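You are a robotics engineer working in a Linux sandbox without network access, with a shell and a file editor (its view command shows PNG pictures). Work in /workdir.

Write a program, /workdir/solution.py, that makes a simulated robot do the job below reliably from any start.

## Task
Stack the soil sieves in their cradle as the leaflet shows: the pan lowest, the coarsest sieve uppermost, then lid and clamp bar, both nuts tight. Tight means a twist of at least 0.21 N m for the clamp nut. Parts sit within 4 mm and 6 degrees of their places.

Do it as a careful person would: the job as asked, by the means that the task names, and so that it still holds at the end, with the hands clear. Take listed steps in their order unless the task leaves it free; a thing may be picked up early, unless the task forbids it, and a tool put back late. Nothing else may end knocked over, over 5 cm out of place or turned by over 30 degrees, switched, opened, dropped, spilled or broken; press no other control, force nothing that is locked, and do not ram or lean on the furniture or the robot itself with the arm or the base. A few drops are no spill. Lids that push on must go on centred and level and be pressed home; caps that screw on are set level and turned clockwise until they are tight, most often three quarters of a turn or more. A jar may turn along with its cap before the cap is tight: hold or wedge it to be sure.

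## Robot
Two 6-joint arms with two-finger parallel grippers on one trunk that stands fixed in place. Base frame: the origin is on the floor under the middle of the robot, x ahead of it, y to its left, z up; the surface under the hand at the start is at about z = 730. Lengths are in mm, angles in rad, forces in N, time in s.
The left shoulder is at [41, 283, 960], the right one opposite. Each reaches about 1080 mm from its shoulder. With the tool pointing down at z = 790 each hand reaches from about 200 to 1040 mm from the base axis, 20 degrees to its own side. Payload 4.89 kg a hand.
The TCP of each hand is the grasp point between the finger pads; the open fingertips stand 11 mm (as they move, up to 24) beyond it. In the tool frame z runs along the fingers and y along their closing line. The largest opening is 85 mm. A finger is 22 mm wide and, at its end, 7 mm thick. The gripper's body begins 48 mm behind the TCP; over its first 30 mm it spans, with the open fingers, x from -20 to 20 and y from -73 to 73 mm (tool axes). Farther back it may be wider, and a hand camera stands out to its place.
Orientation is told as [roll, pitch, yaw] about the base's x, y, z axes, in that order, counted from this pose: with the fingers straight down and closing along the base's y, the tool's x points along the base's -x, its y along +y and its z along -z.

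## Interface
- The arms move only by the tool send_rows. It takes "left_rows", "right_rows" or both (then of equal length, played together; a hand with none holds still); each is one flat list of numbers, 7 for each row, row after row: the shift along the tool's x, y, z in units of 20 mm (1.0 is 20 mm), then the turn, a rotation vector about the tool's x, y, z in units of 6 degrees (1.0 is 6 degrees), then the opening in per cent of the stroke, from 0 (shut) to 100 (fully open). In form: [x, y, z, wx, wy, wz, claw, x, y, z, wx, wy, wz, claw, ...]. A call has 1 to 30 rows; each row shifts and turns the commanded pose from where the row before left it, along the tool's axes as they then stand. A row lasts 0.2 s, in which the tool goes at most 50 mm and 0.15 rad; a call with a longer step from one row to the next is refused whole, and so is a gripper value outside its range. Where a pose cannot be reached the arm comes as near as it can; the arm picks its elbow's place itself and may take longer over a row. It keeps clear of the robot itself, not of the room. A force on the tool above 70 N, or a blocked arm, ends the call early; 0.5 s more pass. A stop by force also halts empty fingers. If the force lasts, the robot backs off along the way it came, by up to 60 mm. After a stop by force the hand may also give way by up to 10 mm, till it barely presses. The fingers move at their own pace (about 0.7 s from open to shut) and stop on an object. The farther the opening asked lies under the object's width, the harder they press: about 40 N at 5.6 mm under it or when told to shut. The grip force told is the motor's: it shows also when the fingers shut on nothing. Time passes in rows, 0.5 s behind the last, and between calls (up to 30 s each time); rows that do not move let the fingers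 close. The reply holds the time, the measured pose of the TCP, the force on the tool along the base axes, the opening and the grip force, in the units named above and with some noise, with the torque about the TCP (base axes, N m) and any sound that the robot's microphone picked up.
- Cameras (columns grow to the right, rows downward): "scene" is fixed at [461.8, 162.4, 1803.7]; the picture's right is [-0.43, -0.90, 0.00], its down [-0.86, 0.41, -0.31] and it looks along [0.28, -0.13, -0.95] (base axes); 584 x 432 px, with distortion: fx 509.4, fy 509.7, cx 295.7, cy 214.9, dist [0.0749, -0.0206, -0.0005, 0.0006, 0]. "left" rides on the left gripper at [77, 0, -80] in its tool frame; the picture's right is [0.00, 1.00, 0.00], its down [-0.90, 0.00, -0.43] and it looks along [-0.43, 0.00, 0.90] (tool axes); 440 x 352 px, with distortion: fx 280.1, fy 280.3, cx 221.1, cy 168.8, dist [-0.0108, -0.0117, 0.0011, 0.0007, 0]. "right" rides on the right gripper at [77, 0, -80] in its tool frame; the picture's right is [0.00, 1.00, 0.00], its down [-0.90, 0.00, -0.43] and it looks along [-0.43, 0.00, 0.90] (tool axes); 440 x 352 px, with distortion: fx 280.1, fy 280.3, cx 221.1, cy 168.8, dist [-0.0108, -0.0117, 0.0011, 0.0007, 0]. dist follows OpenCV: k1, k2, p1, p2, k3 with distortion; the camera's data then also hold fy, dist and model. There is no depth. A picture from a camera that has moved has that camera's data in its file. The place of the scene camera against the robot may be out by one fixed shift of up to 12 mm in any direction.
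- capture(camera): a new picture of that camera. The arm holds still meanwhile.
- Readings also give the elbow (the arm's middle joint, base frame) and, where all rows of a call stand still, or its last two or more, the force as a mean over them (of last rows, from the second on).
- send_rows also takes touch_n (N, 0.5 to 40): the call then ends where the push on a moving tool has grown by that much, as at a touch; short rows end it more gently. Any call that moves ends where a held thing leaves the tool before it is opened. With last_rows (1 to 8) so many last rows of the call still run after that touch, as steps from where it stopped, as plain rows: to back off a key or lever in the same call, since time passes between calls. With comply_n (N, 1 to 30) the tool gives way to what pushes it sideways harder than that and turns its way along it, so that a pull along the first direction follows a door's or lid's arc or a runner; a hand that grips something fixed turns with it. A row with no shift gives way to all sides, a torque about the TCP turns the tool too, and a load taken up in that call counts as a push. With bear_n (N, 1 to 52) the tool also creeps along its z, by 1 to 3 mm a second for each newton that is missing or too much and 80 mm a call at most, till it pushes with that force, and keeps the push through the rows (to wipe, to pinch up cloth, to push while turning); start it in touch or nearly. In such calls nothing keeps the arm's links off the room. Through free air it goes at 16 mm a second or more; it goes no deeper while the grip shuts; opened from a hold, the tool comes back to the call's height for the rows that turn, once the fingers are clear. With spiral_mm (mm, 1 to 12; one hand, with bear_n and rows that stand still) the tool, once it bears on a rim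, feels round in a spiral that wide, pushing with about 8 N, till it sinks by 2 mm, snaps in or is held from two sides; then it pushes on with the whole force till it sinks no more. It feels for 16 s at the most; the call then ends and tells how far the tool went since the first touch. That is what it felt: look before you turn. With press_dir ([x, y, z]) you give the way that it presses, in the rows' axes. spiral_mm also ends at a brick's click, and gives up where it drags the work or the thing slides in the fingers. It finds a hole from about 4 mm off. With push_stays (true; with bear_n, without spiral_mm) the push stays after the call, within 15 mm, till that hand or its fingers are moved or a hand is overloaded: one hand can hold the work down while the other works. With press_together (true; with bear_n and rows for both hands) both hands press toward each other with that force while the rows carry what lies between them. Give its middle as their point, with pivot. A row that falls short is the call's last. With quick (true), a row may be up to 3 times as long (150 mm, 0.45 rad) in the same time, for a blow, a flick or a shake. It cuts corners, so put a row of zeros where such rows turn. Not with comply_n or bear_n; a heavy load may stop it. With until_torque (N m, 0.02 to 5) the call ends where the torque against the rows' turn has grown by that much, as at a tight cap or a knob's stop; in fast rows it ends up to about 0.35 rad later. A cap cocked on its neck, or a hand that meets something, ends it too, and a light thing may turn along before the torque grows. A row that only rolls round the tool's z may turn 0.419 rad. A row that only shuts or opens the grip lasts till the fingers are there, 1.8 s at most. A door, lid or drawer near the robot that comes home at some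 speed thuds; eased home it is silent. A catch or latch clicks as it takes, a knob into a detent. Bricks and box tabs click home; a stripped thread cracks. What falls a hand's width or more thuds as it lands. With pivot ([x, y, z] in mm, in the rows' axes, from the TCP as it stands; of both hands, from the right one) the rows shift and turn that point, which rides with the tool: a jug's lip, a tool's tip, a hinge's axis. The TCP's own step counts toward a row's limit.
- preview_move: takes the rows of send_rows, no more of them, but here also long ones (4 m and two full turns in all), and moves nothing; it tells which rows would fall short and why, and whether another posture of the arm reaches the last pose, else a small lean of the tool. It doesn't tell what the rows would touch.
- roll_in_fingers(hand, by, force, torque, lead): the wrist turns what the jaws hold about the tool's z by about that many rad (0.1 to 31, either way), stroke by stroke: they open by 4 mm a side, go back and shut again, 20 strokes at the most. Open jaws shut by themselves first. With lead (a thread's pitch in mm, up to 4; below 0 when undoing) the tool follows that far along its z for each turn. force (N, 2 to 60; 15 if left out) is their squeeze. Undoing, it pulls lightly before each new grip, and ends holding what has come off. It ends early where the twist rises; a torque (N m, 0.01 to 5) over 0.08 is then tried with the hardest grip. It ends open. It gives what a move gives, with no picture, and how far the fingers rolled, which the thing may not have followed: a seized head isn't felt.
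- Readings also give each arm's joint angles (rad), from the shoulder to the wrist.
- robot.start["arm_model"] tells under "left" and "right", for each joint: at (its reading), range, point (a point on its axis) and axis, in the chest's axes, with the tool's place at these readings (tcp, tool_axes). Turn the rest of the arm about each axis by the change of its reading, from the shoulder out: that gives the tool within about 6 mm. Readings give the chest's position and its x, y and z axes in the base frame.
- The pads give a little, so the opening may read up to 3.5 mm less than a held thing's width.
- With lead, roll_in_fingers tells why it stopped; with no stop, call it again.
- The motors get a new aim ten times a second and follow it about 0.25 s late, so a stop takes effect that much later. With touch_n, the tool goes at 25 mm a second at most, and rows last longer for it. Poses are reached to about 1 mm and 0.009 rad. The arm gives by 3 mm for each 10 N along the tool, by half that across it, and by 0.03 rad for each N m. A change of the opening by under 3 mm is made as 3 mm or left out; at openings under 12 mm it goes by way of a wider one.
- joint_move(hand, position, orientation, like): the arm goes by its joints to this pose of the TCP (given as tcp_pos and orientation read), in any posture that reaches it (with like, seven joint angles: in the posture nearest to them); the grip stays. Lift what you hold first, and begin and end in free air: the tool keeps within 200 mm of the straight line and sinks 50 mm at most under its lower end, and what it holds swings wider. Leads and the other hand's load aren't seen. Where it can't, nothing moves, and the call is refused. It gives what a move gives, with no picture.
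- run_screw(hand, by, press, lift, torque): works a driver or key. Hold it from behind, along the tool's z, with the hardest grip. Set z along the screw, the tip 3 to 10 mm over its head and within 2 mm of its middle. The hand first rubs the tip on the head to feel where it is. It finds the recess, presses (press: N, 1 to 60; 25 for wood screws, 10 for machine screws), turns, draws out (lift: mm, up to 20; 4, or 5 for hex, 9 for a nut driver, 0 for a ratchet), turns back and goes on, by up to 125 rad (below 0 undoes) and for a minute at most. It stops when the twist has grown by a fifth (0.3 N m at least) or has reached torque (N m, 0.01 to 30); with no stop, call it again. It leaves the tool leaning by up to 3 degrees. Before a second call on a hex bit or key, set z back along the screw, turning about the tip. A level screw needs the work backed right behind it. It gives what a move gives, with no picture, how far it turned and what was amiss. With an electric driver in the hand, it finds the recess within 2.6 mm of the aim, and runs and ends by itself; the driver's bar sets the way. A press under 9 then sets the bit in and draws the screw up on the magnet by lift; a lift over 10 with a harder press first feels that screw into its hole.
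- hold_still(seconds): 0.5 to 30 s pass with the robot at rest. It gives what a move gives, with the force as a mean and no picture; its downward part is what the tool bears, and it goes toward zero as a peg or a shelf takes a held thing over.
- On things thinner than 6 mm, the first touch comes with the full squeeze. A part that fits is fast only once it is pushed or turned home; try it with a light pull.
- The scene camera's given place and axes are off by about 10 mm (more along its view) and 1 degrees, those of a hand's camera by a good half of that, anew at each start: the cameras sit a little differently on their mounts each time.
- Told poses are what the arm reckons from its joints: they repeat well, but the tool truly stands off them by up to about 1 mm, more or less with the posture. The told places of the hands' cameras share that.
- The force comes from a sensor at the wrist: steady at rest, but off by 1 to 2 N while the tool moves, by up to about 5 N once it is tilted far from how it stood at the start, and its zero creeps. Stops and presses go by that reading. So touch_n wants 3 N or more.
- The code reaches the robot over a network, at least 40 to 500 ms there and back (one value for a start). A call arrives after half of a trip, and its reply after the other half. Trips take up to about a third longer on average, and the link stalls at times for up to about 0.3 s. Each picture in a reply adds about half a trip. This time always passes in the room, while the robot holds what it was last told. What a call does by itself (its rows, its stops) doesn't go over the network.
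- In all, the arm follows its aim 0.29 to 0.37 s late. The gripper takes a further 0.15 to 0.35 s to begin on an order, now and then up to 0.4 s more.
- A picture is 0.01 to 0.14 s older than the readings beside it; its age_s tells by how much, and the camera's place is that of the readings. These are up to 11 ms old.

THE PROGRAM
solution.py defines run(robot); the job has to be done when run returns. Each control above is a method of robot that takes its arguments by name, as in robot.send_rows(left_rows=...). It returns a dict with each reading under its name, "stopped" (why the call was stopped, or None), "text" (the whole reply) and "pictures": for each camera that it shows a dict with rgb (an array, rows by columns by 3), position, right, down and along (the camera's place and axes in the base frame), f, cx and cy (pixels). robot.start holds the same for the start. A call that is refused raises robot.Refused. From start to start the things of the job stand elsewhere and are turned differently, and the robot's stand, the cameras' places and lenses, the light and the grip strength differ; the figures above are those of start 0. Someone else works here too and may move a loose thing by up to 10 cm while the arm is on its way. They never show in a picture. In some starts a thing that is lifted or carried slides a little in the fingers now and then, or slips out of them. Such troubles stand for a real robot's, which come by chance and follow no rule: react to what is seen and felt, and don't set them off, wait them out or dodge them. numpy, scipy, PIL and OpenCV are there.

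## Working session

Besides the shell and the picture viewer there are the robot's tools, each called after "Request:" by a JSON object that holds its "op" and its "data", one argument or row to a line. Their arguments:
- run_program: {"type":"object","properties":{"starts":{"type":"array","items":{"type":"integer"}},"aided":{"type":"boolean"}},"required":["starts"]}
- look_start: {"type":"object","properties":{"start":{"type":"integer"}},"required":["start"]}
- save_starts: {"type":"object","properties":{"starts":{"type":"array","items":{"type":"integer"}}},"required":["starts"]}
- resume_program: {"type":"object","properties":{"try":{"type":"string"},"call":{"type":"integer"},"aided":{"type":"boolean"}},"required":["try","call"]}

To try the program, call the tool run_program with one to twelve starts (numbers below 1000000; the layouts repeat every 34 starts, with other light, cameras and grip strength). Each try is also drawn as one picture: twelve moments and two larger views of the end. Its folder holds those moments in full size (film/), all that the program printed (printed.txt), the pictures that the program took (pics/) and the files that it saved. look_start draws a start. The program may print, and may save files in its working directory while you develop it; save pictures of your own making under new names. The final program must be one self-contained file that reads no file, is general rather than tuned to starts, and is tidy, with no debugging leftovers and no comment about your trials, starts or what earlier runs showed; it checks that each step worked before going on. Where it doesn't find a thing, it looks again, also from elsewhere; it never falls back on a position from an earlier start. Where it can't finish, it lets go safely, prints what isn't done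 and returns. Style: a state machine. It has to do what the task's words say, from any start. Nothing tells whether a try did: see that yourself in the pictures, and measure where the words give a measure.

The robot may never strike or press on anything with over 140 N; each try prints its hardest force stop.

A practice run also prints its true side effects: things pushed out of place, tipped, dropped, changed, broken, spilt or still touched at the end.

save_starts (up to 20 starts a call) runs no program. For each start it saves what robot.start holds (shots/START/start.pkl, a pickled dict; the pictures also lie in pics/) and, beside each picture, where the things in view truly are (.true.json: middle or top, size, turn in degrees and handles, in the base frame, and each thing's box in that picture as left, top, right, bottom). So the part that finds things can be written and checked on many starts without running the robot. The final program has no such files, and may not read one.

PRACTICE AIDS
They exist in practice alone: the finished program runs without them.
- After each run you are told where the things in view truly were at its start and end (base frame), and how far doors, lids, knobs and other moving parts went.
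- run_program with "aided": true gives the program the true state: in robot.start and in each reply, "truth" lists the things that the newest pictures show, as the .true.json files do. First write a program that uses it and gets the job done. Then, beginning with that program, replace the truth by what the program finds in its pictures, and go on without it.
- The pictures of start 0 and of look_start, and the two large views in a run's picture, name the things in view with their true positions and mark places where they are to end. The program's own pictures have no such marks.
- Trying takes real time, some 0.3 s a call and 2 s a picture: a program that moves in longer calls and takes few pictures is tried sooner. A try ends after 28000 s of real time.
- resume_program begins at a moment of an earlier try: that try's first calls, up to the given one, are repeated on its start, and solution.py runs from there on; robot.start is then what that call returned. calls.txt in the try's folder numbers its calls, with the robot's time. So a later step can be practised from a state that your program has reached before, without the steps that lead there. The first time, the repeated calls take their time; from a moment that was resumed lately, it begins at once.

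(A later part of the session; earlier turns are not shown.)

```bash
cd /workdir && cat src/10_geometry.py src/20_shapes.py src/30_vision.py
```

```text
"""Stack the soil sieves in their cradle and clamp them down.

The job is run by a state machine (class Job).  Things are found in the hand
cameras' pictures and measured by fitting their outlines; every grip and every
set-down is checked by feel and by eye before the next step begins.
Lengths are in mm, angles in rad, forces in N; poses are 4 x 4 matrices.
"""
from collections import Counter
from dataclasses import dataclass, field
from enum import Enum, auto
from functools import cached_property, lru_cache
from itertools import product

import cv2
import numpy as np
from scipy.spatial.transform import Rotation

# ---------------------------------------------------------------- geometry

UP = np.array([0.0, 0.0, 1.0])
FINGERS_DOWN = np.diag([-1.0, 1.0, -1.0])


def unit(v):
    return v / np.maximum(np.linalg.norm(v, axis=-1, keepdims=True), 1e-12)


def turn(vector):
    return Rotation.from_rotvec(vector).as_matrix()


def turn_between(a, b):
    """Rotation vector that takes the axes a to the axes b, in their common frame."""
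    return Rotation.from_matrix(b[:3, :3] @ a[:3, :3].T).as_rotvec()


def frame(position=(0, 0, 0), axes=np.eye(3)):
    pose = np.eye(4)
    pose[:3, :3] = axes
    pose[:3, 3] = position
    return pose


def inverse(pose):
    return frame(-pose[:3, :3].T @ pose[:3, 3], pose[:3, :3].T)


def apply(pose, points):
    return np.asarray(points, float) @ pose[:3, :3].T + pose[:3, 3]


def moved(pose, shift=(0, 0, 0), rotation=(0, 0, 0)):
    """The pose shifted and turned about its own origin, along the base axes."""
    return frame(pose[:3, 3] + shift, turn(rotation) @ pose[:3, :3])


def lean(axis):
    """The shortest turn that takes the vertical to this axis."""
    side = np.cross(UP, axis)
    return turn(unit(side) * np.arctan2(np.linalg.norm(side), axis[2]))


def tilt_of(pose):
    return float(np.arccos(np.clip(pose[2, 2], -1, 1)))


def yaw_of(pose):
    level = lean(pose[:3, 2]).T @ pose[:3, :3]
    return float(np.arctan2(level[1, 0], level[0, 0]))


def wrap(angle, period=2 * np.pi):
    return (angle + period / 2) % period - period / 2


def compass(angle):
    return np.stack([np.cos(angle), np.sin(angle), np.zeros_like(angle, float)], -1)


def apart(a, b):
    """Level distance between two poses."""
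    return float(np.linalg.norm(a[:2, 3] - b[:2, 3]))


def tool_pose(position, yaw, axis=UP):
    """Tool pose with the fingers pointing against the axis."""
    return frame(position, lean(axis) @ turn(UP * yaw) @ FINGERS_DOWN)


def tool_yaw(pose):
    return yaw_of(pose @ frame(axes=FINGERS_DOWN))


# ------------------------------------------------------------------ shapes

# What a surface looks like, and which of two neighbouring surfaces is the lighter one.
PIT, DARK, DIM, SHADE, PALE, PAINT, MESH, SCREEN, NOTHING = range(9)
LIGHTER = np.sign(np.subtract.outer(*[np.minimum(np.arange(9), SHADE)] * 2))
LIGHTER[PALE, SHADE], LIGHTER[SHADE, PALE] = 1, -1


@dataclass
class Prism:
    """An upright solid: round (radius) or oblong (half), with round holes (x, y, r)."""
    stuff: int
    low: float
    high: float
    radius: float = 0.0
    half: tuple = ()
    at: tuple = (0.0, 0.0)
    holes: tuple = ()

    def entry(self, eye, rays):
        """How far each ray goes till it enters the solid."""
        def slab(k, a, b):
            step = np.where(np.abs(rays[:, k]) < 1e-9, 1e-9, rays[:, k])
            first, second = (a - eye[k]) / step, (b - eye[k]) / step
            return np.minimum(first, second), np.maximum(first, second)

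        def disc(x, y, radius):
            offset = eye[:2] - (x, y)
            a = np.maximum(rays[:, 0] ** 2 + rays[:, 1] ** 2, 1e-12)
            b = rays[:, :2] @ offset
            square = b * b - a * (offset @ offset - radius ** 2)
            root = np.sqrt(np.maximum(square, 0))
            return np.where(square > 0, (-b - root) / a, np.inf), (-b + root) / a

        spans = [slab(2, self.low, self.high)]
        if self.half:
            spans += [slab(k, self.at[k] - self.half[k], self.at[k] + self.half[k]) for k in (0, 1)]
        else:
            spans.append(disc(*self.at, self.radius))
        near = np.maximum(np.max([s[0] for s in spans], axis=0), 0)
        far = np.min([s[1] for s in spans], axis=0)
        for hole in self.holes:
            enter, leave = disc(*hole)
            near = np.where((near > enter) & (near < leave), leave, near)
        return np.where(near < far, near, np.inf)

    def distance(self, points):
        """Distance of points from the solid, holes not counted; below zero inside."""
        level = points[:, :2] - self.at
        if self.half:
            outside = np.abs(level) - self.half
        else:
            outside = np.linalg.norm(level, axis=1, keepdims=True) - self.radius
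        height = np.maximum(self.low - points[:, 2], points[:, 2] - self.high)
        outside = np.column_stack([outside, height])
        return np.linalg.norm(np.maximum(outside, 0), axis=1) + np.minimum(outside.max(axis=1), 0)


class Shape:
    """Solids, and sample points on the edges that a picture may show of them."""

    def __init__(self, solids, circles=(), lines=(), walls=(), face=0.0, size=0.0):
        self.solids = solids
        self.face, self.size, self.round = face, size, not lines
        self.walls = walls
        points, tangents = [], []
        for x, y, radius, z in circles:
            angles = np.linspace(0, 2 * np.pi, int(20 + 1.6 * radius), endpoint=False)
            points.append((x, y, z) + radius * compass(angles))
            tangents.append(compass(angles + np.pi / 2))
        for a, b in lines:
            a, b = np.array(a, float), np.array(b, float)
            count = int(3 + np.linalg.norm(b - a) / 5)
            points.append(a + np.linspace(0.06, 0.94, count)[:, None] * (b - a))
            tangents.append(np.tile(unit(b - a), (count, 1)))
        self.points = np.vstack(points or [np.empty((0, 3))])
        self.tangents = np.vstack(tangents or [np.empty((0, 3))])

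    @cached_property
    def skin(self):
        """Points all over the solids' rims and walls, for keeping clear of them."""
        points = []
        for solid in self.solids:
            if solid.half:
                x, y = (np.linspace(-h, h, int(2 + h / 4)) for h in solid.half)
                rim = np.array([(a, b, 0) for a in x for b in y if a in (x[0], x[-1]) or b in (y[0], y[-1])])
            else:
                rim = solid.radius * compass(np.linspace(0, 2 * np.pi, int(4 + 0.8 * solid.radius), endpoint=False))
            heights = np.linspace(solid.high, solid.low, int(1.7 + (solid.high - solid.low) / 12))
            points += [rim + (*solid.at, z) for z in heights]
        return np.vstack(points)

    def edges(self, eye):
        """Edge points and their tangents, with the round walls' outlines as seen from the eye."""
        points, tangents = [self.points], [self.tangents]
        for x, y, radius, low, high in self.walls:
            offset = eye[:2] - (x, y)
            spread = np.arccos(min(radius / max(np.linalg.norm(offset), 1e-9), 1))
            heights = np.linspace(low, high, int(2 + (high - low) / 6))
            for side in (-spread, spread):
                foot = (x, y, 0) + radius * compass(np.arctan2(offset[1], offset[0]) + side)
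                points.append(foot + heights[:, None] * UP)
                tangents.append(np.tile(UP, (len(heights), 1)))
        return np.vstack(points), np.vstack(tangents)


@dataclass(eq=False)
class Body:
    """A shape at a pose; match is the share of its edges that the last pictures bore out."""
    shape: Shape
    pose: np.ndarray
    name: str = ""
    match: float = 0.0

    def at(self, pose):
        return Body(self.shape, pose, self.name, self.match)

    @property
    def skin(self):
        return apply(self.pose, self.shape.skin)

    @property
    def face(self):
        """The middle of its top face."""
        return apply(self.pose, UP * self.shape.face)

    def distance(self, points):
        local = apply(inverse(self.pose), points)
        return np.min([solid.distance(local) for solid in self.shape.solids], axis=0)


def first_hit(bodies, eye, rays):
    """Distance and stuff of what each ray meets first."""
    depth = np.full(len(rays), np.inf)
    stuff = np.full(len(rays), NOTHING)
    for body in bodies:
        local_eye, local_rays = apply(inverse(body.pose), eye), rays @ body.pose[:3, :3]
        for solid in body.shape.solids:
            entry = solid.entry(local_eye, local_rays)
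            stuff[entry < depth] = solid.stuff
            depth = np.minimum(depth, entry)
    return depth, stuff


def oblong(half_x, half_y, z):
    corners = [(sx * half_x, sy * half_y, z) for sx, sy in ((1, 1), (-1, 1), (-1, -1), (1, -1))]
    return list(zip(corners, corners[1:] + corners[:1]))


@lru_cache(maxsize=None)
def fingers_shape(opening):
    """The fingers and their links in the tool frame, a little oversize."""
    tip = finger_reach(opening)
    solids = []
    for side in (-1, 1):
        solids.append(Prism(SCREEN, tip - 40, tip + 1, half=(12.5, 5.5), at=(0, side * (opening / 2 + 4))))
        solids.append(Prism(SCREEN, tip - 40, tip - 8, half=(11, 5), at=(0, side * (opening / 2 + 11))))
        solids.append(Prism(SCREEN, tip - 80, tip - 32, half=(21, 22), at=(0, side * (opening / 2 + 13))))
    return Shape(solids)


def finger_reach(opening):
    """How far the fingertips stand beyond the TCP; they swing on links of 57 mm."""
    return float(np.sqrt(57.2 ** 2 - (opening / 2 - 5) ** 2) - 32.2)


PALM = Shape([Prism(SCREEN, -80, -48, half=(21, 74)), Prism(SCREEN, -200, -58, 45),
              Prism(SCREEN, -112, -60, half=(33, 22), at=(70, 0)),
              Prism(SCREEN, -125, -74, half=(17, 20), at=(-47, 0))])

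POST_X, POST_RADIUS, POST_TOP, PLATE_TOP = 66.0, 4.0, 195.0, 12.0
POSTS = ((-POST_X, 0.0), (POST_X, 0.0))
SKIRT, PITCH = 6.0, 22.0
BAR_HOLES = ((-POST_X, 0, 5.0), (0, 0, 10.6), (POST_X, 0, 5.0))

CRADLE = Shape(
    [Prism(PALE, 2, PLATE_TOP, half=(85, 55)), Prism(DARK, PLATE_TOP, 17.7, 45.9, holes=((0, 0, 41),))]
    + [Prism(PALE, PLATE_TOP, POST_TOP, POST_RADIUS, at=at) for at in POSTS],
    circles=[(0, 0, 45.9, 17.7), (0, 0, 45.9, PLATE_TOP), (0, 0, 40.4, 17.7), (0, 0, 41.7, PLATE_TOP)]
    + [(*at, 2.9, POST_TOP) for at in POSTS],
    lines=oblong(84.1, 53.8, PLATE_TOP),
    walls=[(*at, 3.85, 20, 190) for at in POSTS], face=15, size=100)
PAN = Shape(
    [Prism(SHADE, 0, 21.9, 40, holes=((0, 0, 37),)), Prism(PALE, 21.9, 22, 40, holes=((0, 0, 37),)),
     Prism(PALE, 0, 3.5, 38)],
    circles=[(0, 0, 40, 21.9), (0, 0, 40, 0), (0, 0, 37.1, 21.1), (0, 0, 37.1, 3.5)],
    walls=[(0, 0, 40, 2, 20)], face=22, size=40)
SIEVE = Shape(
    [Prism(PAINT, SKIRT, 28, 39.8, holes=((0, 0, 37),)), Prism(PAINT, 2, 7, 36.5, holes=((0, 0, 33.7),)),
     Prism(PAINT, SKIRT, 7, 38, holes=((0, 0, 33.7),)), Prism(MESH, 2, 2.4, 34), Prism(PAINT, 0, 2, 34.7)],
    circles=[(0, 0, 39.8, 27.9), (0, 0, 39.8, SKIRT), (0, 0, 37, 27), (0, 0, 33.7, 2.4), (0, 0, 34.7, 0)],
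    walls=[(0, 0, 39.9, 8, 26)], face=28, size=40)
LID = Shape(
    [Prism(PALE, SKIRT, 11, 39.7), Prism(PALE, 0, SKIRT, 35), Prism(PALE, 11, 27, 9), Prism(PALE, 27, 29, 7)],
    circles=[(0, 0, 39.7, 10.9), (0, 0, 39.7, SKIRT), (0, 0, 9, 11), (0, 0, 9, 27), (0, 0, 7, 29)],
    walls=[(0, 0, 9, 13, 26)], face=11, size=40)
BAR = Shape(
    [Prism(PALE, 0, 12, half=(82, 17), holes=BAR_HOLES)],
    circles=[(*hole, 12) for hole in BAR_HOLES],
    lines=oblong(82.1, 17.1, 12) + oblong(82, 17, 0), face=12, size=82)
NUT = Shape(
    [Prism(DARK, 5.8, 15.9, 15), Prism(DIM, 15.9, 16, 15), Prism(PIT, 16, 16.1, 4.6), Prism(DARK, 0, 5.8, 9)],
    circles=[(0, 0, 14.7, 15.9), (0, 0, 15.1, 5.8), (0, 0, 4.6, 15.4), (0, 0, 9, 0)],
    walls=[(0, 0, 15.1, 8, 14), (0, 0, 9, 1, 5)], face=16, size=15)


def shape_of(name):
    return {"cradle": CRADLE, "pan": PAN, "lid": LID, "bar": BAR, "nut": NUT}.get(name, SIEVE)


# --------------------------------------------------------------- pictures

CHROMA = np.array([[0.707, -0.707, 0.0], [0.408, 0.408, -0.816]])
HUES = {"yellow sieve": 75, "blue sieve": -112, "red sieve": 33,
        "green sieve": 154, "orange sieve": 50, "purple sieve": -65}
MOUNT_ERROR = (5, 5, 5, 0.012, 0.012, 0.012)
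SWAY_ERROR = (0.15, 0.15, 0.15, 0.0004, 0.0004, 0.0004)


@dataclass
class Camera:
    """What is learnt about a hand camera: the error of its mount and its colour cast."""
    mount: np.ndarray = field(default_factory=frame)
    cast: np.ndarray = field(default_factory=lambda: np.ones(3))


class View:
    """A hand camera's picture."""

    def __init__(self, picture, camera, tool, opening):
        axes = np.column_stack([picture[k] for k in ("right", "down", "along")])
        self.told = frame(picture["position"], Rotation.from_matrix(axes).as_matrix())
        self.camera, self.opening = camera, opening
        self.sway = np.eye(4)
        self.screens = [Body(fingers_shape(opening), tool)]
        self.focal = np.array([picture["f"], picture.get("fy", picture["f"])], float)
        self.middle = np.array([picture["cx"], picture["cy"]], float)
        self.dist = np.array(picture.get("dist", np.zeros(5)), float)
        rgb = np.asarray(picture["rgb"], np.float32)
        self.size = np.array(rgb.shape[1::-1])
        self.rgb = cv2.GaussianBlur(rgb * (120 / max(np.percentile(rgb, 70), 20)), (0, 0), 0.6)

    @property
    def pose(self):
        return self.told @ self.sway @ self.camera.mount

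    @property
    def eye(self):
        return self.pose[:3, 3]

    def project(self, points):
        local = apply(inverse(self.pose), points)
        depth = np.maximum(local[..., 2], 1e-3)
        x, y = np.clip(local[..., 0] / depth, -1.5, 1.5), np.clip(local[..., 1] / depth, -1.5, 1.5)
        k1, k2, p1, p2, k3 = self.dist
        r2 = x * x + y * y
        radial = 1 + r2 * (k1 + r2 * (k2 + r2 * k3))
        u = x * radial + 2 * p1 * x * y + p2 * (r2 + 2 * x * x)
        v = y * radial + p1 * (r2 + 2 * y * y) + 2 * p2 * x * y
        return np.stack([u, v], -1) * self.focal + self.middle

    def shows(self, pixels, margin=4):
        return np.all((pixels > margin) & (pixels < self.size - 1 - margin), axis=-1)

    def sample(self, pixels, image=None):
        """Colours at a two-dimensional array of pixels."""
        pixels = pixels.astype(np.float32)
        return cv2.remap(self.rgb if image is None else image, pixels[..., 0], pixels[..., 1],
                         cv2.INTER_LINEAR, borderMode=cv2.BORDER_REPLICATE)


class Outline:
    """The edges of a body that a view should show, and the picture's edges near them."""

    STEP = 0.5      # offsets count in grains: a pixel's width on the body,
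    FINEST = 0.62   # but no less than this

    def __init__(self, view, body, others, reach):
        eye = view.eye
        points, tangents = body.shape.edges(apply(inverse(body.pose), eye))
        world = apply(body.pose, points)
        tangents = tangents @ body.pose[:3, :3].T
        distance = np.linalg.norm(world - eye, axis=1)
        rays = (world - eye) / distance[:, None]
        across = unit(np.cross(tangents, rays))
        grain = np.maximum(distance / view.focal[0], self.FINEST)[:, None]
        pixels = view.project(world)
        along = view.project(world + tangents * grain) - pixels
        normals = unit(along[:, ::-1] * (1, -1))
        normals *= np.sum((view.project(world + across * grain) - pixels) * normals, axis=1, keepdims=True)
        along = unit(along) * np.linalg.norm(normals, axis=1, keepdims=True)

        casts = unit(np.vstack([world + k * across * 1.3 * grain for k in (-1, 0, 1)]) - eye)
        depth, stuff = (a.reshape(3, -1) for a in first_hit([body], eye, casts))
        cover, behind = (a.reshape(3, -1) for a in first_hit([*others, *view.screens], eye, casts))
        stuff = np.where(cover < depth, behind, stuff)
        seen = view.shows(pixels) & (depth[1] > distance - 2.5) & np.all(cover > distance - 1, axis=0)
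        seen &= np.all(stuff != SCREEN, axis=0) & (np.abs(np.sum(tangents * rays, axis=1)) < 0.97)
        seen &= (stuff[0] != stuff[2]) | (stuff[0] == PALE)
        grazing = np.abs(depth[[0, 2]] - distance).min(axis=0) > 6 * grain[:, 0]
        seen &= ~grazing | (np.arange(len(seen)) >= len(body.shape.points))

        self.view, self.count = view, int(seen.sum())
        self.points, self.across, self.pixels = points[seen], across[seen], pixels[seen]
        self.normals, self.scale = normals[seen], 1 / grain[seen, 0]
        self.offsets = np.arange(-reach, reach + 0.01, self.STEP)
        self.strength = np.zeros((self.count, len(self.offsets)))
        if self.count:
            self.strength = self.contrast(along[seen], stuff[0, seen], stuff[2, seen], HUES.get(body.name))

    def contrast(self, along, before, after, hue):
        """Edge strength across each edge point, counting only steps of the right kind."""
        steps = np.arange(-2, len(self.offsets) + 2) * self.STEP + self.offsets[0]
        line = self.pixels[:, None] + steps[None, :, None] * self.normals[:, None]
        colours = sum(self.view.sample(line + k * along[:, None]) for k in (-1.2, 0, 1.2)) / 3
        change = (colours[:, 4:] + colours[:, 3:-1] - colours[:, 1:-3] - colours[:, :-4]) / 2
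        level = colours.mean(axis=(1, 2))[:, None] + 30
        strength = np.linalg.norm(change, axis=2) / level
        strength[LIGHTER[after, before][:, None] * change.sum(axis=2) < 0] = 0
        if hue is None:
            return strength
        richer = ((after == PAINT).astype(int) - (before == PAINT))[:, None]
        cast = self.view.camera.cast
        gain = richer * (change * cast.mean() / cast @ (compass(np.radians(hue))[:2] @ CHROMA)) / level
        return np.where(richer == 0, strength, np.maximum(2 * gain, 0))

    def matches(self, spread):
        """For each point the offset of the likeliest edge, and how plain that edge is."""
        left, mid, right = self.strength[:, :-2], self.strength[:, 1:-1], self.strength[:, 2:]
        liking = np.sqrt(mid) * (mid >= left) * (mid > right)
        liking = liking * np.exp(-0.5 * (self.offsets[1:-1] / spread) ** 2)
        rows, best = np.arange(self.count), liking.argmax(axis=1)
        a, b, c = left[rows, best], mid[rows, best], right[rows, best]
        fine = np.clip(0.5 * (a - c) / np.minimum(a - 2 * b + c, -1e-9), -0.5, 0.5)
        plain = np.clip((b - 0.025) / 0.09, 0, 1) * (liking[rows, best] > 0)
        return self.offsets[1:-1][best] + fine * self.STEP, plain

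    def agreement(self):
        offsets, plain = self.matches(1.5)
        return float(np.sum(plain * np.exp(-0.5 * (offsets / 0.9) ** 2)))


def rate(body, views, others=()):
    """The share of the body's visible edges that the pictures bear out."""
    outlines = [Outline(view, body, others, 3) for view in views]
    return sum(o.agreement() for o in outlines) / max(sum(o.count for o in outlines), 30 * len(views))


def fit(body, views, freedom, others=(), reaches=(6, 4, 3, 2, 2), calibrate=False, axes=np.eye(3)):
    """The body moved so that its edges lie on those in the pictures.

    freedom holds the expected errors of its place (3) and turn (3) along the given axes.  With
    calibrate, the camera's mount is fitted too, and so is a slight sway of each view.
    """
    start, pose = body.pose, body.pose
    spreads = np.array(freedom, float)
    if calibrate:
        spreads = np.r_[spreads, MOUNT_ERROR, np.tile(SWAY_ERROR, len(views))]
    for reach in reaches:
        rows, misses, weights = [], [], []
        for k, view in enumerate(views):
            outline = Outline(view, body.at(pose), others, reach + 1)
            offsets, plain = outline.matches(reach * 0.7)
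            world, across = apply(pose, outline.points), outline.across
            row = np.zeros((outline.count, len(spreads)))
            row[:, :6] = np.hstack([across @ axes, np.cross(world - pose[:3, 3], across) @ axes])
            if calibrate:
                own = view.pose[:3, :3]
                row[:, 6:12] = -np.hstack([across @ own, np.cross(world - view.eye, across) @ own])
                row[:, 12 + 6 * k:18 + 6 * k] = row[:, 6:12]
            rows.append(row * outline.scale[:, None])
            misses.append(offsets)
            weights.append(plain)
        rows, misses, weights = np.vstack(rows), np.concatenate(misses), np.concatenate(weights)
        drift = [(pose - start)[:3, 3] @ axes, turn_between(start, pose) @ axes]
        if calibrate:
            for error in [views[0].camera.mount] + [view.sway for view in views]:
                drift += [error[:3, 3], turn_between(np.eye(4), error)]
        step = np.zeros(len(spreads))
        for width in np.geomspace(reach * 0.7, 0.5, 5):
            trust = weights / (1 + ((misses - rows @ step) / width) ** 2) ** 2
            step = np.linalg.solve(rows.T @ (rows * trust[:, None]) + np.diag(spreads ** -2),
                                   rows.T @ (misses * trust) - np.concatenate(drift) / spreads ** 2)
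        pose = moved(pose, axes @ step[:3], axes @ step[3:6])
        if calibrate:
            changes = [frame(s[:3], turn(s[3:])) for s in step[6:].reshape(-1, 6)]
            views[0].camera.mount = views[0].camera.mount @ changes[0]
            for view, change in zip(views, changes[1:]):
                view.sway = view.sway @ change
    body = body.at(pose)
    body.match = rate(body, views, others)
    return body
```

```bash
cd /workdir && cat src/40_finding.py src/90_dev.py; cat tmp/lg.sh; cat tmp/lv.py; ls runs
```

```text
# ----------------------------------------------------------------- finding

TABLE = 730.0
WORKTOP = ((520.0, 1090.0), (-720.0, 720.0))
TABLE_TINT = np.array([1.07, 1.005, 0.92])


def level_grid(xs, ys, height):
    return np.stack(np.meshgrid(xs, ys, [height], indexing="ij"), -1)[:, :, 0]


def colour_cast(views, table):
    """A camera's cast, from the bare table: the warmer of the light surfaces that it sees."""
    grid = level_grid(np.arange(640, 1000, 8.0), np.arange(-560, 560, 8.0), table)
    colours = np.vstack([view.sample(view.project(grid))[view.shows(view.project(grid))] for view in views])
    colours = colours[(colours.mean(axis=1) > 70) & (colours.max(axis=1) < 250)]
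    warmth = colours[:, 0] / (colours[:, 2] + 1)
    low, high = np.percentile(warmth, [55, 85])
    return np.median(colours[(warmth >= low) & (warmth <= high)], axis=0) / TABLE_TINT


def tone(body, views, stuff, others=()):
    """Lightness (the table's is 1), saturation and hue in degrees of the body's surfaces of that stuff."""
    steps = np.linspace(-1, 1, 41) * body.shape.size
    points = apply(body.pose, level_grid(steps, steps, 0.7 * body.shape.face).reshape(-1, 3))
    colours = [np.ones((1, 3))]
    for view in views:
        rays, pixels = unit(points - view.eye), view.project(points)
        depth, met = first_hit([body], view.eye, rays)
        free = (first_hit([*others, *view.screens], view.eye, rays)[0] > depth) & view.shows(pixels)
        colours.append(view.sample(pixels[None])[0][free & np.isin(met, stuff)] / view.camera.cast)
    colour = np.median(np.vstack(colours), axis=0)
    a, b = CHROMA @ colour / colour.mean()
    return colour.mean(), np.hypot(a, b), np.degrees(np.arctan2(b, a))


def name_of(body, views, others=()):
    """The name of the thing that has this shape and these colours; None if there is none."""
    shape = body.shape
    stuff = {SIEVE: [PAINT], NUT: [DARK, DIM], PAN: [SHADE]}.get(shape, [PALE])
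    light, saturation, hue = tone(body, views, stuff, others)
    if shape is SIEVE:
        name = min(HUES, key=lambda name: abs(wrap(HUES[name] - hue, 360)))
        return name if saturation > 0.25 and abs(wrap(HUES[name] - hue, 360)) < 30 else None
    if shape is NUT:
        return "nut" if light < 0.55 and saturation < 0.2 else None
    name = {CRADLE: "cradle", PAN: "pan", LID: "lid", BAR: "bar"}[shape]
    return name if light > 0.3 and saturation < 0.2 else None


class Plan:
    """A view redrawn as from straight above, as a field of edge directions."""

    CELL = 2.0

    def __init__(self, view, height, area=WORKTOP):
        self.view, self.height = view, height
        grid = level_grid(*(np.arange(*span, self.CELL) for span in area), height)
        pixels = view.project(grid)
        inside = view.shows(pixels, 2) & (np.linalg.norm(grid - view.eye, axis=2) < 1.6 * (view.eye[2] - height))
        window = np.ix_(inside.any(axis=1) | ~inside.any(), inside.any(axis=0) | ~inside.any())
        self.grid = grid[window]
        picture = cv2.GaussianBlur(view.sample(pixels[window]), (0, 0), 0.5)
        gx, gy = (g / (picture.mean(axis=2, keepdims=True) + 30) for g in np.gradient(picture, axis=(0, 1)))
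        edges = np.stack([np.sum(gx * gx - gy * gy, axis=2), np.sum(2 * gx * gy, axis=2)]) * inside[window]
        self.edges = (edges / (np.hypot(*edges) + 0.04 ** 2)).astype(np.float32)

    def spot(self, shape, foot, count=5, least=0.2):
        """Upright poses, standing at about this height, where the shape's top face fits the edges best."""
        eye = self.view.eye
        scale = (eye[2] - self.height) / (eye[2] - foot - shape.face)
        top = np.abs(shape.points[:, 2] - shape.face) < 3.1
        half = int(shape.size * scale / self.CELL) + 8
        yaws = np.arange(1 if shape.round else 30) * np.pi / 30
        answers = []
        for yaw in yaws:
            cells = np.round(shape.points[top] @ turn(UP * yaw).T * scale / self.CELL).astype(int) + half
            along = 2 * (np.arctan2(shape.tangents[top, 1], shape.tangents[top, 0]) + yaw)
            answer = 0
            for edges, part in zip(self.edges, (-np.cos(along), -np.sin(along))):
                kernel = np.zeros((2 * half + 1, 2 * half + 1), np.float32)
                np.add.at(kernel, (cells[:, 0], cells[:, 1]), part / len(part))
                answer = answer + cv2.filter2D(edges, -1, cv2.GaussianBlur(kernel, (0, 0), 0.8),
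                                               borderType=cv2.BORDER_CONSTANT)
            answers.append(answer)
        best = np.max(answers, axis=0)
        peaks = np.argwhere((best >= cv2.dilate(best, np.ones((13, 13)))) & (best > least))
        peaks = sorted(map(tuple, peaks), key=lambda cell: -best[cell])[:count]
        return [frame(eye + (self.grid[cell] - eye) / scale - UP * shape.face,
                      turn(UP * yaws[np.argmax([answer[cell] for answer in answers])])) for cell in peaks]


def sightings(views, foot, shapes, area, others=()):
    """Named bodies of these shapes that single views suggest, the likeliest first."""
    found = []
    for view in views:
        plan = Plan(view, foot + 18, area)
        for shape in shapes:
            slant = 1e-3 if shape is CRADLE else 0.15
            for pose in plan.spot(shape, foot):
                body = fit(Body(shape, pose), [view], (8, 8, 3, slant, slant, 0.05), others, (5, 3, 2))
                body.name = name_of(body, [view], others)
                found += [body] if body.name else []
    return sorted(found, key=lambda body: -body.match)


def around(place, reach):
    return [(c - reach, c + reach) for c in place[:2]]


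def overlap(a, b):
    """Whether two bodies claim the same place."""
    hulls = [cv2.convexHull(body.skin[:, :2].astype(np.float32)) for body in (a, b)]
    common = cv2.intersectConvexConvex(*hulls)[0]
    return common > 0.3 * min(map(cv2.contourArea, hulls))


def identify(views, foot, names, known, area=WORKTOP):
    """Those of the named parts that the views show standing at about this height."""
    wanted, found = Counter(names), []
    seen = sightings(views, foot, {shape_of(name) for name in names}, area, known)
    for rank in ([SIEVE], [BAR, PAN, LID], [NUT]):
        candidates = []
        for body in seen:
            if body.shape in rank and wanted[body.name] and not any(overlap(body, b) for b in known + found):
                if not any(b.name == body.name and apart(b.pose, body.pose) < 20 for b in candidates):
                    candidates.append(body)
        trials = []
        for body in candidates[:14]:
            showing = [view for view in views if view.shows(view.project(body.face), 12)]
            if showing:
                body = measure(body, showing, known + found, 6)
                if body.match > 0.35 and name_of(body, showing, known + found) == body.name:
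                    trials.append((body.match - 0.1 * (len(showing) == 1), body))
        for _, body in sorted(trials, key=lambda trial: -trial[0]):
            if wanted[body.name] and not any(overlap(body, b) for b in known + found):
                wanted[body.name] -= 1
                found.append(body)
    return found


def calibrate(cradle, views):
    """Fit the cradle and the mount of the camera that took these views; return the cradle."""
    camera, trials = views[0].camera, []
    before = camera.mount
    for shift in [np.zeros(3), *(12 * np.eye(3)), *(-12 * np.eye(3))]:
        camera.mount = moved(before, shift)
        for view in views:
            view.sway = np.eye(4)
        body = fit(cradle, views, (10, 10, 6, 1e-3, 1e-3, 0.05), reaches=(16, 12, 9, 6, 4, 3, 2, 2), calibrate=True)
        trials.append((body, camera.mount))
        if min(rate(body, [view]) for view in views) > 0.72:
            break
    body, camera.mount = max(trials, key=lambda trial: trial[0].match)
    height = TABLE if abs(body.pose[2, 3] - TABLE) < 4 else body.pose[2, 3]
    level = frame((*body.pose[:2, 3], height), turn(UP * yaw_of(body.pose)))
    return fit(body.at(level), views, (5, 5, 0.01, 1e-5, 1e-5, 0.05), calibrate=True)


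def measure(body, views, others=(), reach=12):
    """The body fitted to the views, from whichever of several slants fits best."""
    shape = body.shape
    if shape is CRADLE:
        return fit(body, views, (8, 8, 1e-3, 1e-5, 1e-5, 0.05), others, (reach, 8, 6, 4, 3, 2, 2))
    freedom = (8, 8, 8, 0.2, 0.2, 0.1)
    middle = frame(UP * 0.75 * shape.face)
    slants = [np.zeros(3), *(compass(np.arange(6) * np.pi / 3) * (0.6 if shape is NUT else 0.22))]
    if shape is BAR:
        slants = [body.pose[:3, :2] @ tip for tip in product((0, -0.35, 0.35), (0, -0.1, 0.1))]
    trials = [fit(body.at(moved(body.pose @ middle, rotation=slant) @ inverse(middle)), views, freedom, others,
                  (reach, 0.7 * reach, 5, 3, 2)) for slant in slants]
    best = max(trials, key=lambda trial: trial.match)
    trials = [fit(best.at(best.pose @ frame(UP * rise)), views, freedom, others, (3, 2, 2)) for rise in (0, -2.5, 2.5)]
    return max(trials, key=lambda trial: trial.match)


def measure_held(part, view, tool, others):
    """The part fitted as it sits in the fingers: it may have slid over the pads and swung between them."""
    def trial(guess):
        return fit(guess, [view], (3, 0.4, 3, 0.003, 0.08, 0.01), others, (7, 5, 3, 2, 2), axes=tool[:3, :3])

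    plain = trial(part)
    pinch = tool @ frame(UP * (finger_reach(view.opening) - 6))
    slides = [pinch @ frame((x, 0, z), turn((0, swing, 0))) @ inverse(pinch)
              for swing in (0, -0.15, 0.15, -0.35, 0.35) for x, z in ((0, 0), (0, 5), (0, -5), (6, 0), (-6, 0))]
    slid = max((trial(part.at(slide @ part.pose)) for slide in slides[1:]), key=lambda body: body.match)
    return slid if slid.match > plain.match + 0.05 else plain


class Ground:
    """Where the views show bare table, as against boards, things and the floor beyond its edges."""

    CELL = 4.0

    def __init__(self, views, table, cradle):
        grid = level_grid(*(np.arange(*span, self.CELL) for span in WORKTOP), table)
        bare = (cradle.distance(grid.reshape(-1, 3) + 6 * UP) < 8).reshape(grid.shape[:2])
        for view in views:
            pixels = view.project(grid)
            colours = cv2.blur(view.sample(pixels), (2, 2)) / view.camera.cast
            light = colours.mean(axis=2) + 1e-3
            tint = np.linalg.norm(colours / light[..., None] - TABLE_TINT, axis=2)
            bare |= view.shows(pixels) & (light > 0.5) & (tint < 0.065)
        bare = cv2.morphologyEx(bare.astype(np.uint8), cv2.MORPH_CLOSE, np.ones((5, 5)))
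        self.width = self.CELL * cv2.distanceTransform(np.pad(bare, 1), cv2.DIST_L2, 3)

    def room(self, points):
        """How far the bare table reaches round each point."""
        cells = np.round((points[:, :2] - np.array(WORKTOP)[:, 0]) / self.CELL).astype(int) + 1
        return self.width[tuple(np.clip(cells, 0, np.array(self.width.shape) - 1).T)]


import pickle as _pk, time as _tm, zlib as _zl, base64 as _b64
np.set_printoptions(precision=1,suppress=True,linewidth=200)
_LOG=[]; _N=[0]; _J=[None]; _TR={}
def _show(p): return '%s t%.1f y%.0f'%(np.round(p[:3,3],1),np.degrees(tilt_of(p)),np.degrees(yaw_of(p)))
_F=frame(axes=FINGERS_DOWN)
class _Proxy:
    def __init__(s,r): s.r=r; s.start=r.start; s.Refused=r.Refused
    def __getattr__(s,k):
        f=getattr(s.r,k)
        def g(**kw):
            _N[0]+=1; r=f(**kw)
            if r.get('stopped') and k!='capture':
                j=_J[0]; sd=j.arm.side
                print('      ! #%d %s F%s w%.1f: %s'%(_N[0],np.array(r[sd+'_tcp_pos']),np.array(r[sd+'_ft_force']),r[sd+'_grip_width'],r['stopped'][:110].replace('the force on the tool changed by as much as was asked','touch').split('; the comm')[0]))
            if k=='roll_in_fingers': print('      roll',r['fingers rolled'],r['strokes'],r[kw['hand']+'_tcp_pos'],r[kw['hand']+'_moment'])
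            snd=[l for l in r.get('text','').split('\n') if 'sound' in l or 'heard' in l]
            if snd: print('      ~',snd)
            if k=='capture': _TR['pic']=r['pictures'][kw['camera']]; _TR['truth']=r.get('truth')
            return r
        return g
_look=Arm.look
def _look2(a):
    v=_look(a); p=dict(_TR['pic']); p['rgb']=cv2.imencode('.png',np.asarray(p['rgb'],np.uint8))[1]
    _LOG.append(dict(n=_N[0],side=a.side,picture=p,tool=a.pose,opening=a.opening,mount=a.camera.mount,cast=a.camera.cast,truth=_TR['truth'],state=_TR.get('state'),bodies=[(b.name,b.pose.copy()) for b in _J[0].bodies()],held=_J[0].held and (_J[0].held.name,_J[0].held.pose)))
    v.n=_N[0]; return v
Arm.look=_look2
def _state(j):
    B=lambda b:b and (b.name,b.pose,b.match)
    return dict(cams=[(a.camera.mount,a.camera.cast,a.claw,a.aim) for a in j.arms],arm=j.arms.index(j.arm),table=j.table,cradle=B(j.cradle),stack=list(map(B,j.stack)),loose=list(map(B,j.loose)),part=j.loose.index(j.part) if j.part in j.loose else B(j.part),held=B(j.held),laid=B(j.laid),seat=j.seat,goal=j.goal,extent=j.extent,ground=j.ground and j.ground.width.astype(np.uint8))
_ST={}
def _wrap(name):
    f=getattr(Job,name)
    def g(j):
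        _TR['state']=name; n=_N[0]; _ST[n]=(name,_pk.dumps(_state(j))); t=_tm.process_time()
        r=f(j); x=''
        if name in('calibrate','check','draw_cradle'): x='cradle %s m%.2f'%(_show(j.cradle.pose),j.cradle.match)
        if name=='calibrate': x+=' mounts %s %s'%(j.arms[0].camera.mount[:3,3],j.arms[1].camera.mount[:3,3])
        if name in('take_stock','search'): x=' '.join('%s(%d,%d)%.2f'%(b.name[:3],*b.face[:2],b.match) for b in j.loose)
        if name in('grasp','line_up') and j.held: x='held %s m%.2f w%.1f'%(_show(_F@j.held.pose),j.held.match,j.arm.opening)
        if name=='carry' and j.goal is not None: x='goal %s twist %.0f slack %.0f'%(_show(j.goal@_F),np.degrees(j.arm.twist(j.goal)),j.arm.slack(j.goal))
        if name=='choose' and j.part: x='======== '+j.part.name
        print('#%d t%.0f c%.0f %s %s -> %s %s'%(n,j.arm.reply['clock'],_tm.process_time()-t,j.arm.side[0],name,r.name,x)); return r
    setattr(Job,name,g)
for _s in State:
    if _s is not State.END: _wrap(_s.name.lower())
def _spy(owner,name,fmt):
    f=getattr(owner,name) if owner else globals()[name]
    def g(*a,**k):
        r=f(*a,**k); s=fmt(r,*a)
        if s: print('      '+s)
        return r
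    if owner: setattr(owner,name,g)
    else: globals()[name]=g
_spy(Job,'confirmed',lambda r,j,p,vs:'seen %s: %s'%(p.name,r and '%s m%.2f (%d views)'%(_show(r.pose),r.match,len(vs)) or 'NO %s'%[v.n for v in vs]))
_spy(Job,'feel_down',lambda r,j,g,b:'height %.1f off %s F%s'%(r,(j.arm.pose-g)[:2,3],j.arm.force))
_spy(Job,'feel_in',lambda r,j,g:'feel_in %s off %s w%.1f'%(r,(j.arm.pose-g)[:3,3],j.arm.opening))
_spy(Job,'plan_tow',lambda r,j:'tow %s'%(r and (r[0].side,*r[1:]),))
_spy(None,'choose_grip',lambda r,room,p,*a:'grip none' if r is None else 'grip %s rel tilt %.0f twist %.0f slack %.0f gap %.0f'%(_show(r@_F),np.degrees(tilt_of(inverse(p.pose)@r@_F)),np.degrees(room.arm.twist(r)),room.arm.slack(r),room.gap(r)))
_spy(None,'fit',lambda r,b,vs,fr,*a:fr[0] in(1.5,1) and 'base %s shift %s m%.2f'%(b.name,(r.pose-b.pose)[:3,3],r.match))
RESUME=None
def run(robot):
    j=_J[0]=Job(_Proxy(robot)); first=State.SURVEY
    if RESUME:
        _N[0],nm,d=_pk.loads(_zl.decompress(_b64.b64decode(RESUME))); d=_pk.loads(d); first=State[nm.upper()]
        B=lambda b:b and Body(shape_of(b[0]),b[1],b[0],b[2])
        for a,c in zip(j.arms,d['cams']): a.camera.mount,a.camera.cast,a.claw,a.aim=c
        j.arm=j.arms[d['arm']]; j.table=d['table']; j.cradle=B(d['cradle']); j.stack=list(map(B,d['stack'])); j.loose=list(map(B,d['loose']))
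        j.part=j.loose[d['part']] if isinstance(d['part'],int) else B(d['part']); j.held=B(d['held']); j.laid=B(d['laid']); j.seat,j.goal,j.extent=d['seat'],d['goal'],d['extent']
        if d['ground'] is not None: j.ground=Ground.__new__(Ground); j.ground.width=d['ground'].astype(float)
        Job.survey,keep=(lambda s:(setattr(Job,'survey',keep),first)[1]),Job.survey
    try: j.run()
    finally: _pk.dump(dict(log=_LOG,states=_ST,start=robot.start),open('log.pkl','wb'))
#!/bin/bash
# lg.sh run  from-call to-call
awk -v a=${2:-0} -v b=${3:-99999} '/^#[0-9]+ /{n=substr($1,2)+0; buf=buf $0 "\n"; if(n>=a&&n<=b) printf "%s",buf; buf=""; next}{buf=buf $0 "\n"}END{if(n<=b)printf "%s",buf}' /workdir/runs/$1/printed.txt | sed 's/stopped in row [0-9]* ([a-z]* hand)//; s/  */ /g' | cut -c1-${W:-200}
exec(open('/workdir/tmp/dev.py').read())
import time
_C={}
def runlog(r):
    if r not in _C: _C[r]=pickle.load(open('/workdir/runs/%s/log.pkl'%r,'rb'))
    return _C[r]['log']
def mkview(e):
    p=dict(e['picture']); p['rgb']=cv2.imdecode(p['rgb'],1)
    v=View(p,Camera(e['mount'],e['cast']),e['tool'],e['opening']); v.n=e['n']; v.e=e
    v.bodies=[Body(shape_of(n),q,n) for n,q in e['bodies']]
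    v.held=e['held'] and Body(shape_of(e['held'][0]),e['tool']@e['held'][1],e['held'][0])
    return v
def getview(r,n): return mkview(min(runlog(r),key=lambda e:abs(e['n']-n)))
if __name__=='__main__' and sys.argv[0].endswith('lv.py'):
    ims=[]; raw='raw' in sys.argv; a=[x for x in sys.argv[1:] if x!='raw']
    for x in a:
        if '_' in x: r=x; continue
        v=getview(r,int(x)); B=[] if raw else [v.held] if v.held else []
        ims.append(label(draw(v,B,2,v.bodies,crop=False,size=600),'%s #%d %s'%(r,v.n,v.e['state'])))
    sheet(ims,cols=min(3,len(ims)))
003_start0
004_start0
005_start0
006_start0
007_start14
008_start0
009_start0
010_start0
011_start1
011_start18
012_start10
012_start12
012_start14
012_start15
012_start16
012_start2
012_start21
012_start23
012_start3
012_start5
012_start6
012_start8
013_start0
013_start1
```

```bash
cd /workdir && tmp/lg.sh 013_start0 0 9999 | grep -n "nut\|screw\|roll" | head -40; echo; tmp/lg.sh 013_start0 380 560 | head -120
```

```text
3:#64 t81 c32 r take_stock -> CHOOSE yel(705,-237)0.88 ora(820,-227)0.84 red(951,-408)0.82 blu(813,188)0.77 gre(638,376)0.76 pur(683,249)0.71 bar(929,269)0.80 lid(724,-383)0.71 pan(846,350)0.67 nut(944,
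217:#646 t1045 c0 r choose -> INSPECT ======== nut
218: seen nut: [ 944. -237.6 738.6] t1.5 y0 m0.83 (2 views)
221: seen nut: [ 943.9 -237.6 738.6] t1.4 y0 m0.84 (3 views)
230: base nut shift [ 0. -0. 0.1] m0.88
232: roll 18.326 7 [786.3, -107.9, 947.7] [0.04, 0.01, -0.01]
233: roll 15.708 6 [786.6, -108.0, 945.6] [0.01, 0.05, 0.01]
234: roll 12.566 6 [786.7, -107.8, 944.5] [0.0, -0.04, -0.01]
235:#670 t1294 c1 r screw -> CHECK 
236: seen nut: [ 786.5 -108. 911.2] t0.4 y14 m0.79 (3 views)
238:#692 t1307 c0 r choose -> INSPECT ======== nut
239: seen nut: [ 964.3 -321.7 735.5] t36.7 y9 m0.81 (2 views)
242: seen nut: [ 964.3 -321.8 735.5] t36.8 y16 m0.82 (3 views)
402:not done: nut, tightening

#380 t620 c0 l choose -> INSPECT ======== blue sieve
 seen blue sieve: [813.4 189.4 738. ] t0.3 y0 m0.76 (2 views)
#380 t631 c1 l inspect -> GRASP 
 grip [813.3 189.4 761. ] t0.3 y0 rel tilt 0 twist 7 slack 141 gap 54
 seen blue sieve: [813.4 189.4 738.1] t0.4 y0 m0.77 (3 views)
 feel_in True off [-0.3 -0.1 0.1] w79.4
#387 t645 c1 l grasp -> CARRY held [ 0. 0.2 -22.9] t0.4 y-0 m0.82 w79.4
#396 t652 c0 l carry -> LINE_UP goal [776.1 -43.2 802.8] t0.4 y-31 twist -8 slack 72
 base yellow sieve shift [-0.1 0.3 -0. ] m0.79
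#399 t652 c0 l line_up -> SET_DOWN held [ -0.2 0.1 -23.4] t0.5 y-0 m0.77 w79.4
 ! #403 [776.2 -44.2 803.5] F[-1.1 0.4 0.2] w79.4: : touch
 height 0.1 off [-0. -0.6] F[-1.1 0.4 0.2]
#400 t659 c0 l set_down -> CHECK 
 seen blue sieve: [776.2 -43.6 780.7] t0.4 y-31 m0.87 (3 views)
#405 t679 c2 r check -> CHOOSE cradle [776.4 -42.4 730. ] t0.0 y99 m0.88
#418 t679 c0 r choose -> INSPECT ======== red sieve
 seen red sieve: [ 950.1 -403.3 736.8] t10.6 y-0 m0.85 (2 views)
#418 t691 c1 r inspect -> GRASP 
 grip [ 950.7 -407.5 759.5] t10.6 y-15 rel tilt 0 twist -5 slack 28 gap 20
 seen red sieve: [ 950.1 -403.2 736.8] t10.7 y0 m0.85 (3 views)
 feel_in True off [ 0.2 -0.7 0.1] w79.1
#425 t707 c1 r grasp -> CARRY held [ -0.3 -0.2 -23.3] t0.9 y16 m0.82 w79.1
#436 t716 c0 r carry -> LINE_UP goal [776.8 -42.2 825.3] t0.9 y48 twist 30 slack 107
 base blue sieve shift [-0.2 -0.3 -0. ] m0.83
#439 t716 c0 r line_up -> SET_DOWN held [ 0.3 -0. -24.4] t1.0 y16 m0.87 w78.4
 ! #442 [776. -43.8 826.3] F[-0.4 -0.2 0.1] w78.4: : touch
 height -0.1 off [-0. -0.] F[-0.4 -0.2 0.1]
#440 t722 c0 r set_down -> CHECK 
 seen red sieve: [775.6 -44.7 802.5] t0.4 y63 m0.85 (3 views)
#444 t742 c2 l check -> CHOOSE cradle [776.3 -43.1 730. ] t0.0 y98 m0.82
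#457 t742 c0 l choose -> INSPECT ======== green sieve
 seen green sieve: [643.4 375.7 736.7] t10.8 y-0 m0.80 (2 views)
#457 t754 c1 l inspect -> GRASP 
 grip [639.1 376.1 759.3] t10.8 y15 rel tilt 0 twist 4 slack 397 gap 26
 seen green sieve: [643.4 375.8 736.5] t11.0 y-1 m0.76 (3 views)
 feel_in True off [ 0.6 -0. 1. ] w79.4
#464 t767 c2 l grasp -> CARRY held [ -0.2 0.4 -23.7] t0.7 y-16 m0.64 w79.4
#473 t776 c0 l carry -> LINE_UP goal [776.3 -43.7 847.7] t0.7 y-35 twist -11 slack 60
 base red sieve shift [-0.1 0.4 -0. ] m0.78
#476 t776 c0 l line_up -> SET_DOWN held [ -0.6 0.2 -23.4] t1.0 y-16 m0.64 w79.4
 ! #479 [776.4 -45.2 847.9] F[-1.3 0.8 0. ] w79.4: : touch
 height 0.5 off [ 0.2 -0.1] F[-1.3 0.8 0. ]
#477 t782 c0 l set_down -> CHECK 
 seen green sieve: [775.5 -44.4 824.3] t0.5 y-51 m0.87 (3 views)
#481 t802 c2 r check -> CHOOSE cradle [776.3 -42.3 730. ] t0.0 y99 m0.89
#494 t802 c0 r choose -> INSPECT ======== orange sieve
 seen orange sieve: [ 819.9 -227.7 738.2] t0.3 y0 m0.85 (2 views)
#494 t814 c1 r inspect -> GRASP 
 grip [ 820. -227.6 761.3] t0.3 y0 rel tilt 0 twist -4 slack 143 gap 40
 seen orange sieve: [ 819.9 -227.9 738.2] t0.5 y0 m0.83 (3 views)
 feel_in True off [0.3 0.1 1.1] w79.4
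#501 t828 c1 r grasp -> CARRY held [ -0.3 -0.1 -23.9] t0.6 y-0 m0.80 w79.4
#510 t834 c0 r carry -> LINE_UP goal [776.2 -42. 869.9] t0.6 y49 twist 30 slack 105
 base green sieve shift [0.2 0. 0. ] m0.79
#513 t834 c0 r line_up -> SET_DOWN held [ -0.1 -0. -23.9] t0.5 y-0 m0.85 w79.4
 ! #517 [775.9 -44.4 870.1] F[0. 0.4 0.4] w79.4: : touch
 height 0.2 off [ 0.3 -0.2] F[0. 0.4 0.4]
#514 t841 c0 r set_down -> CHECK 
 seen orange sieve: [775.5 -45.2 846.4] t0.8 y48 m0.88 (3 views)
#519 t861 c2 l check -> CHOOSE cradle [776.3 -43.1 730. ] t0.0 y98 m0.84
#532 t861 c0 l choose -> INSPECT ======== purple sieve
 seen purple sieve: [683.3 249.8 738. ] t0.1 y-0 m0.79 (2 views)
#532 t872 c1 l inspect -> GRASP 
 grip [683.4 249.8 761. ] t0.1 y-0 rel tilt 0 twist 3 slack 283 gap 195
 seen purple sieve: [683.4 250. 738.1] t0.2 y-0 m0.75 (3 views)
 feel_in True off [-0. -0.4 0.6] w80.1
#539 t886 c2 l grasp -> CARRY held [ 0.2 0.3 -23.4] t0.2 y-0 m0.56 w80.1
#548 t894 c0 l carry -> LINE_UP goal [775.9 -43.3 891.4] t0.2 y-41 twist -17 slack 54
 base orange sieve shift [-0.1 0.6 -0. ] m0.87
#551 t894 c0 l line_up -> SET_DOWN held [ 0.2 0.3 -23.6] t0.5 y-0 m0.63 w80.1
 ! #554 [775.4 -45.3 891.9] F[-1.4 0.2 0.4] w80.1: : touch
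 height 0.3 off [ 0.3 -0.5] F[-1.4 0.2 0.4]
#552 t900 c0 l set_down -> CHECK 
 seen purple sieve: [775.3 -45.1 867.8] t0.4 y-41 m0.80 (3 views)
#556 t918 c2 r check -> CHOOSE cradle [776.6 -42.5 730. ] t0.0 y99 m0.88
```

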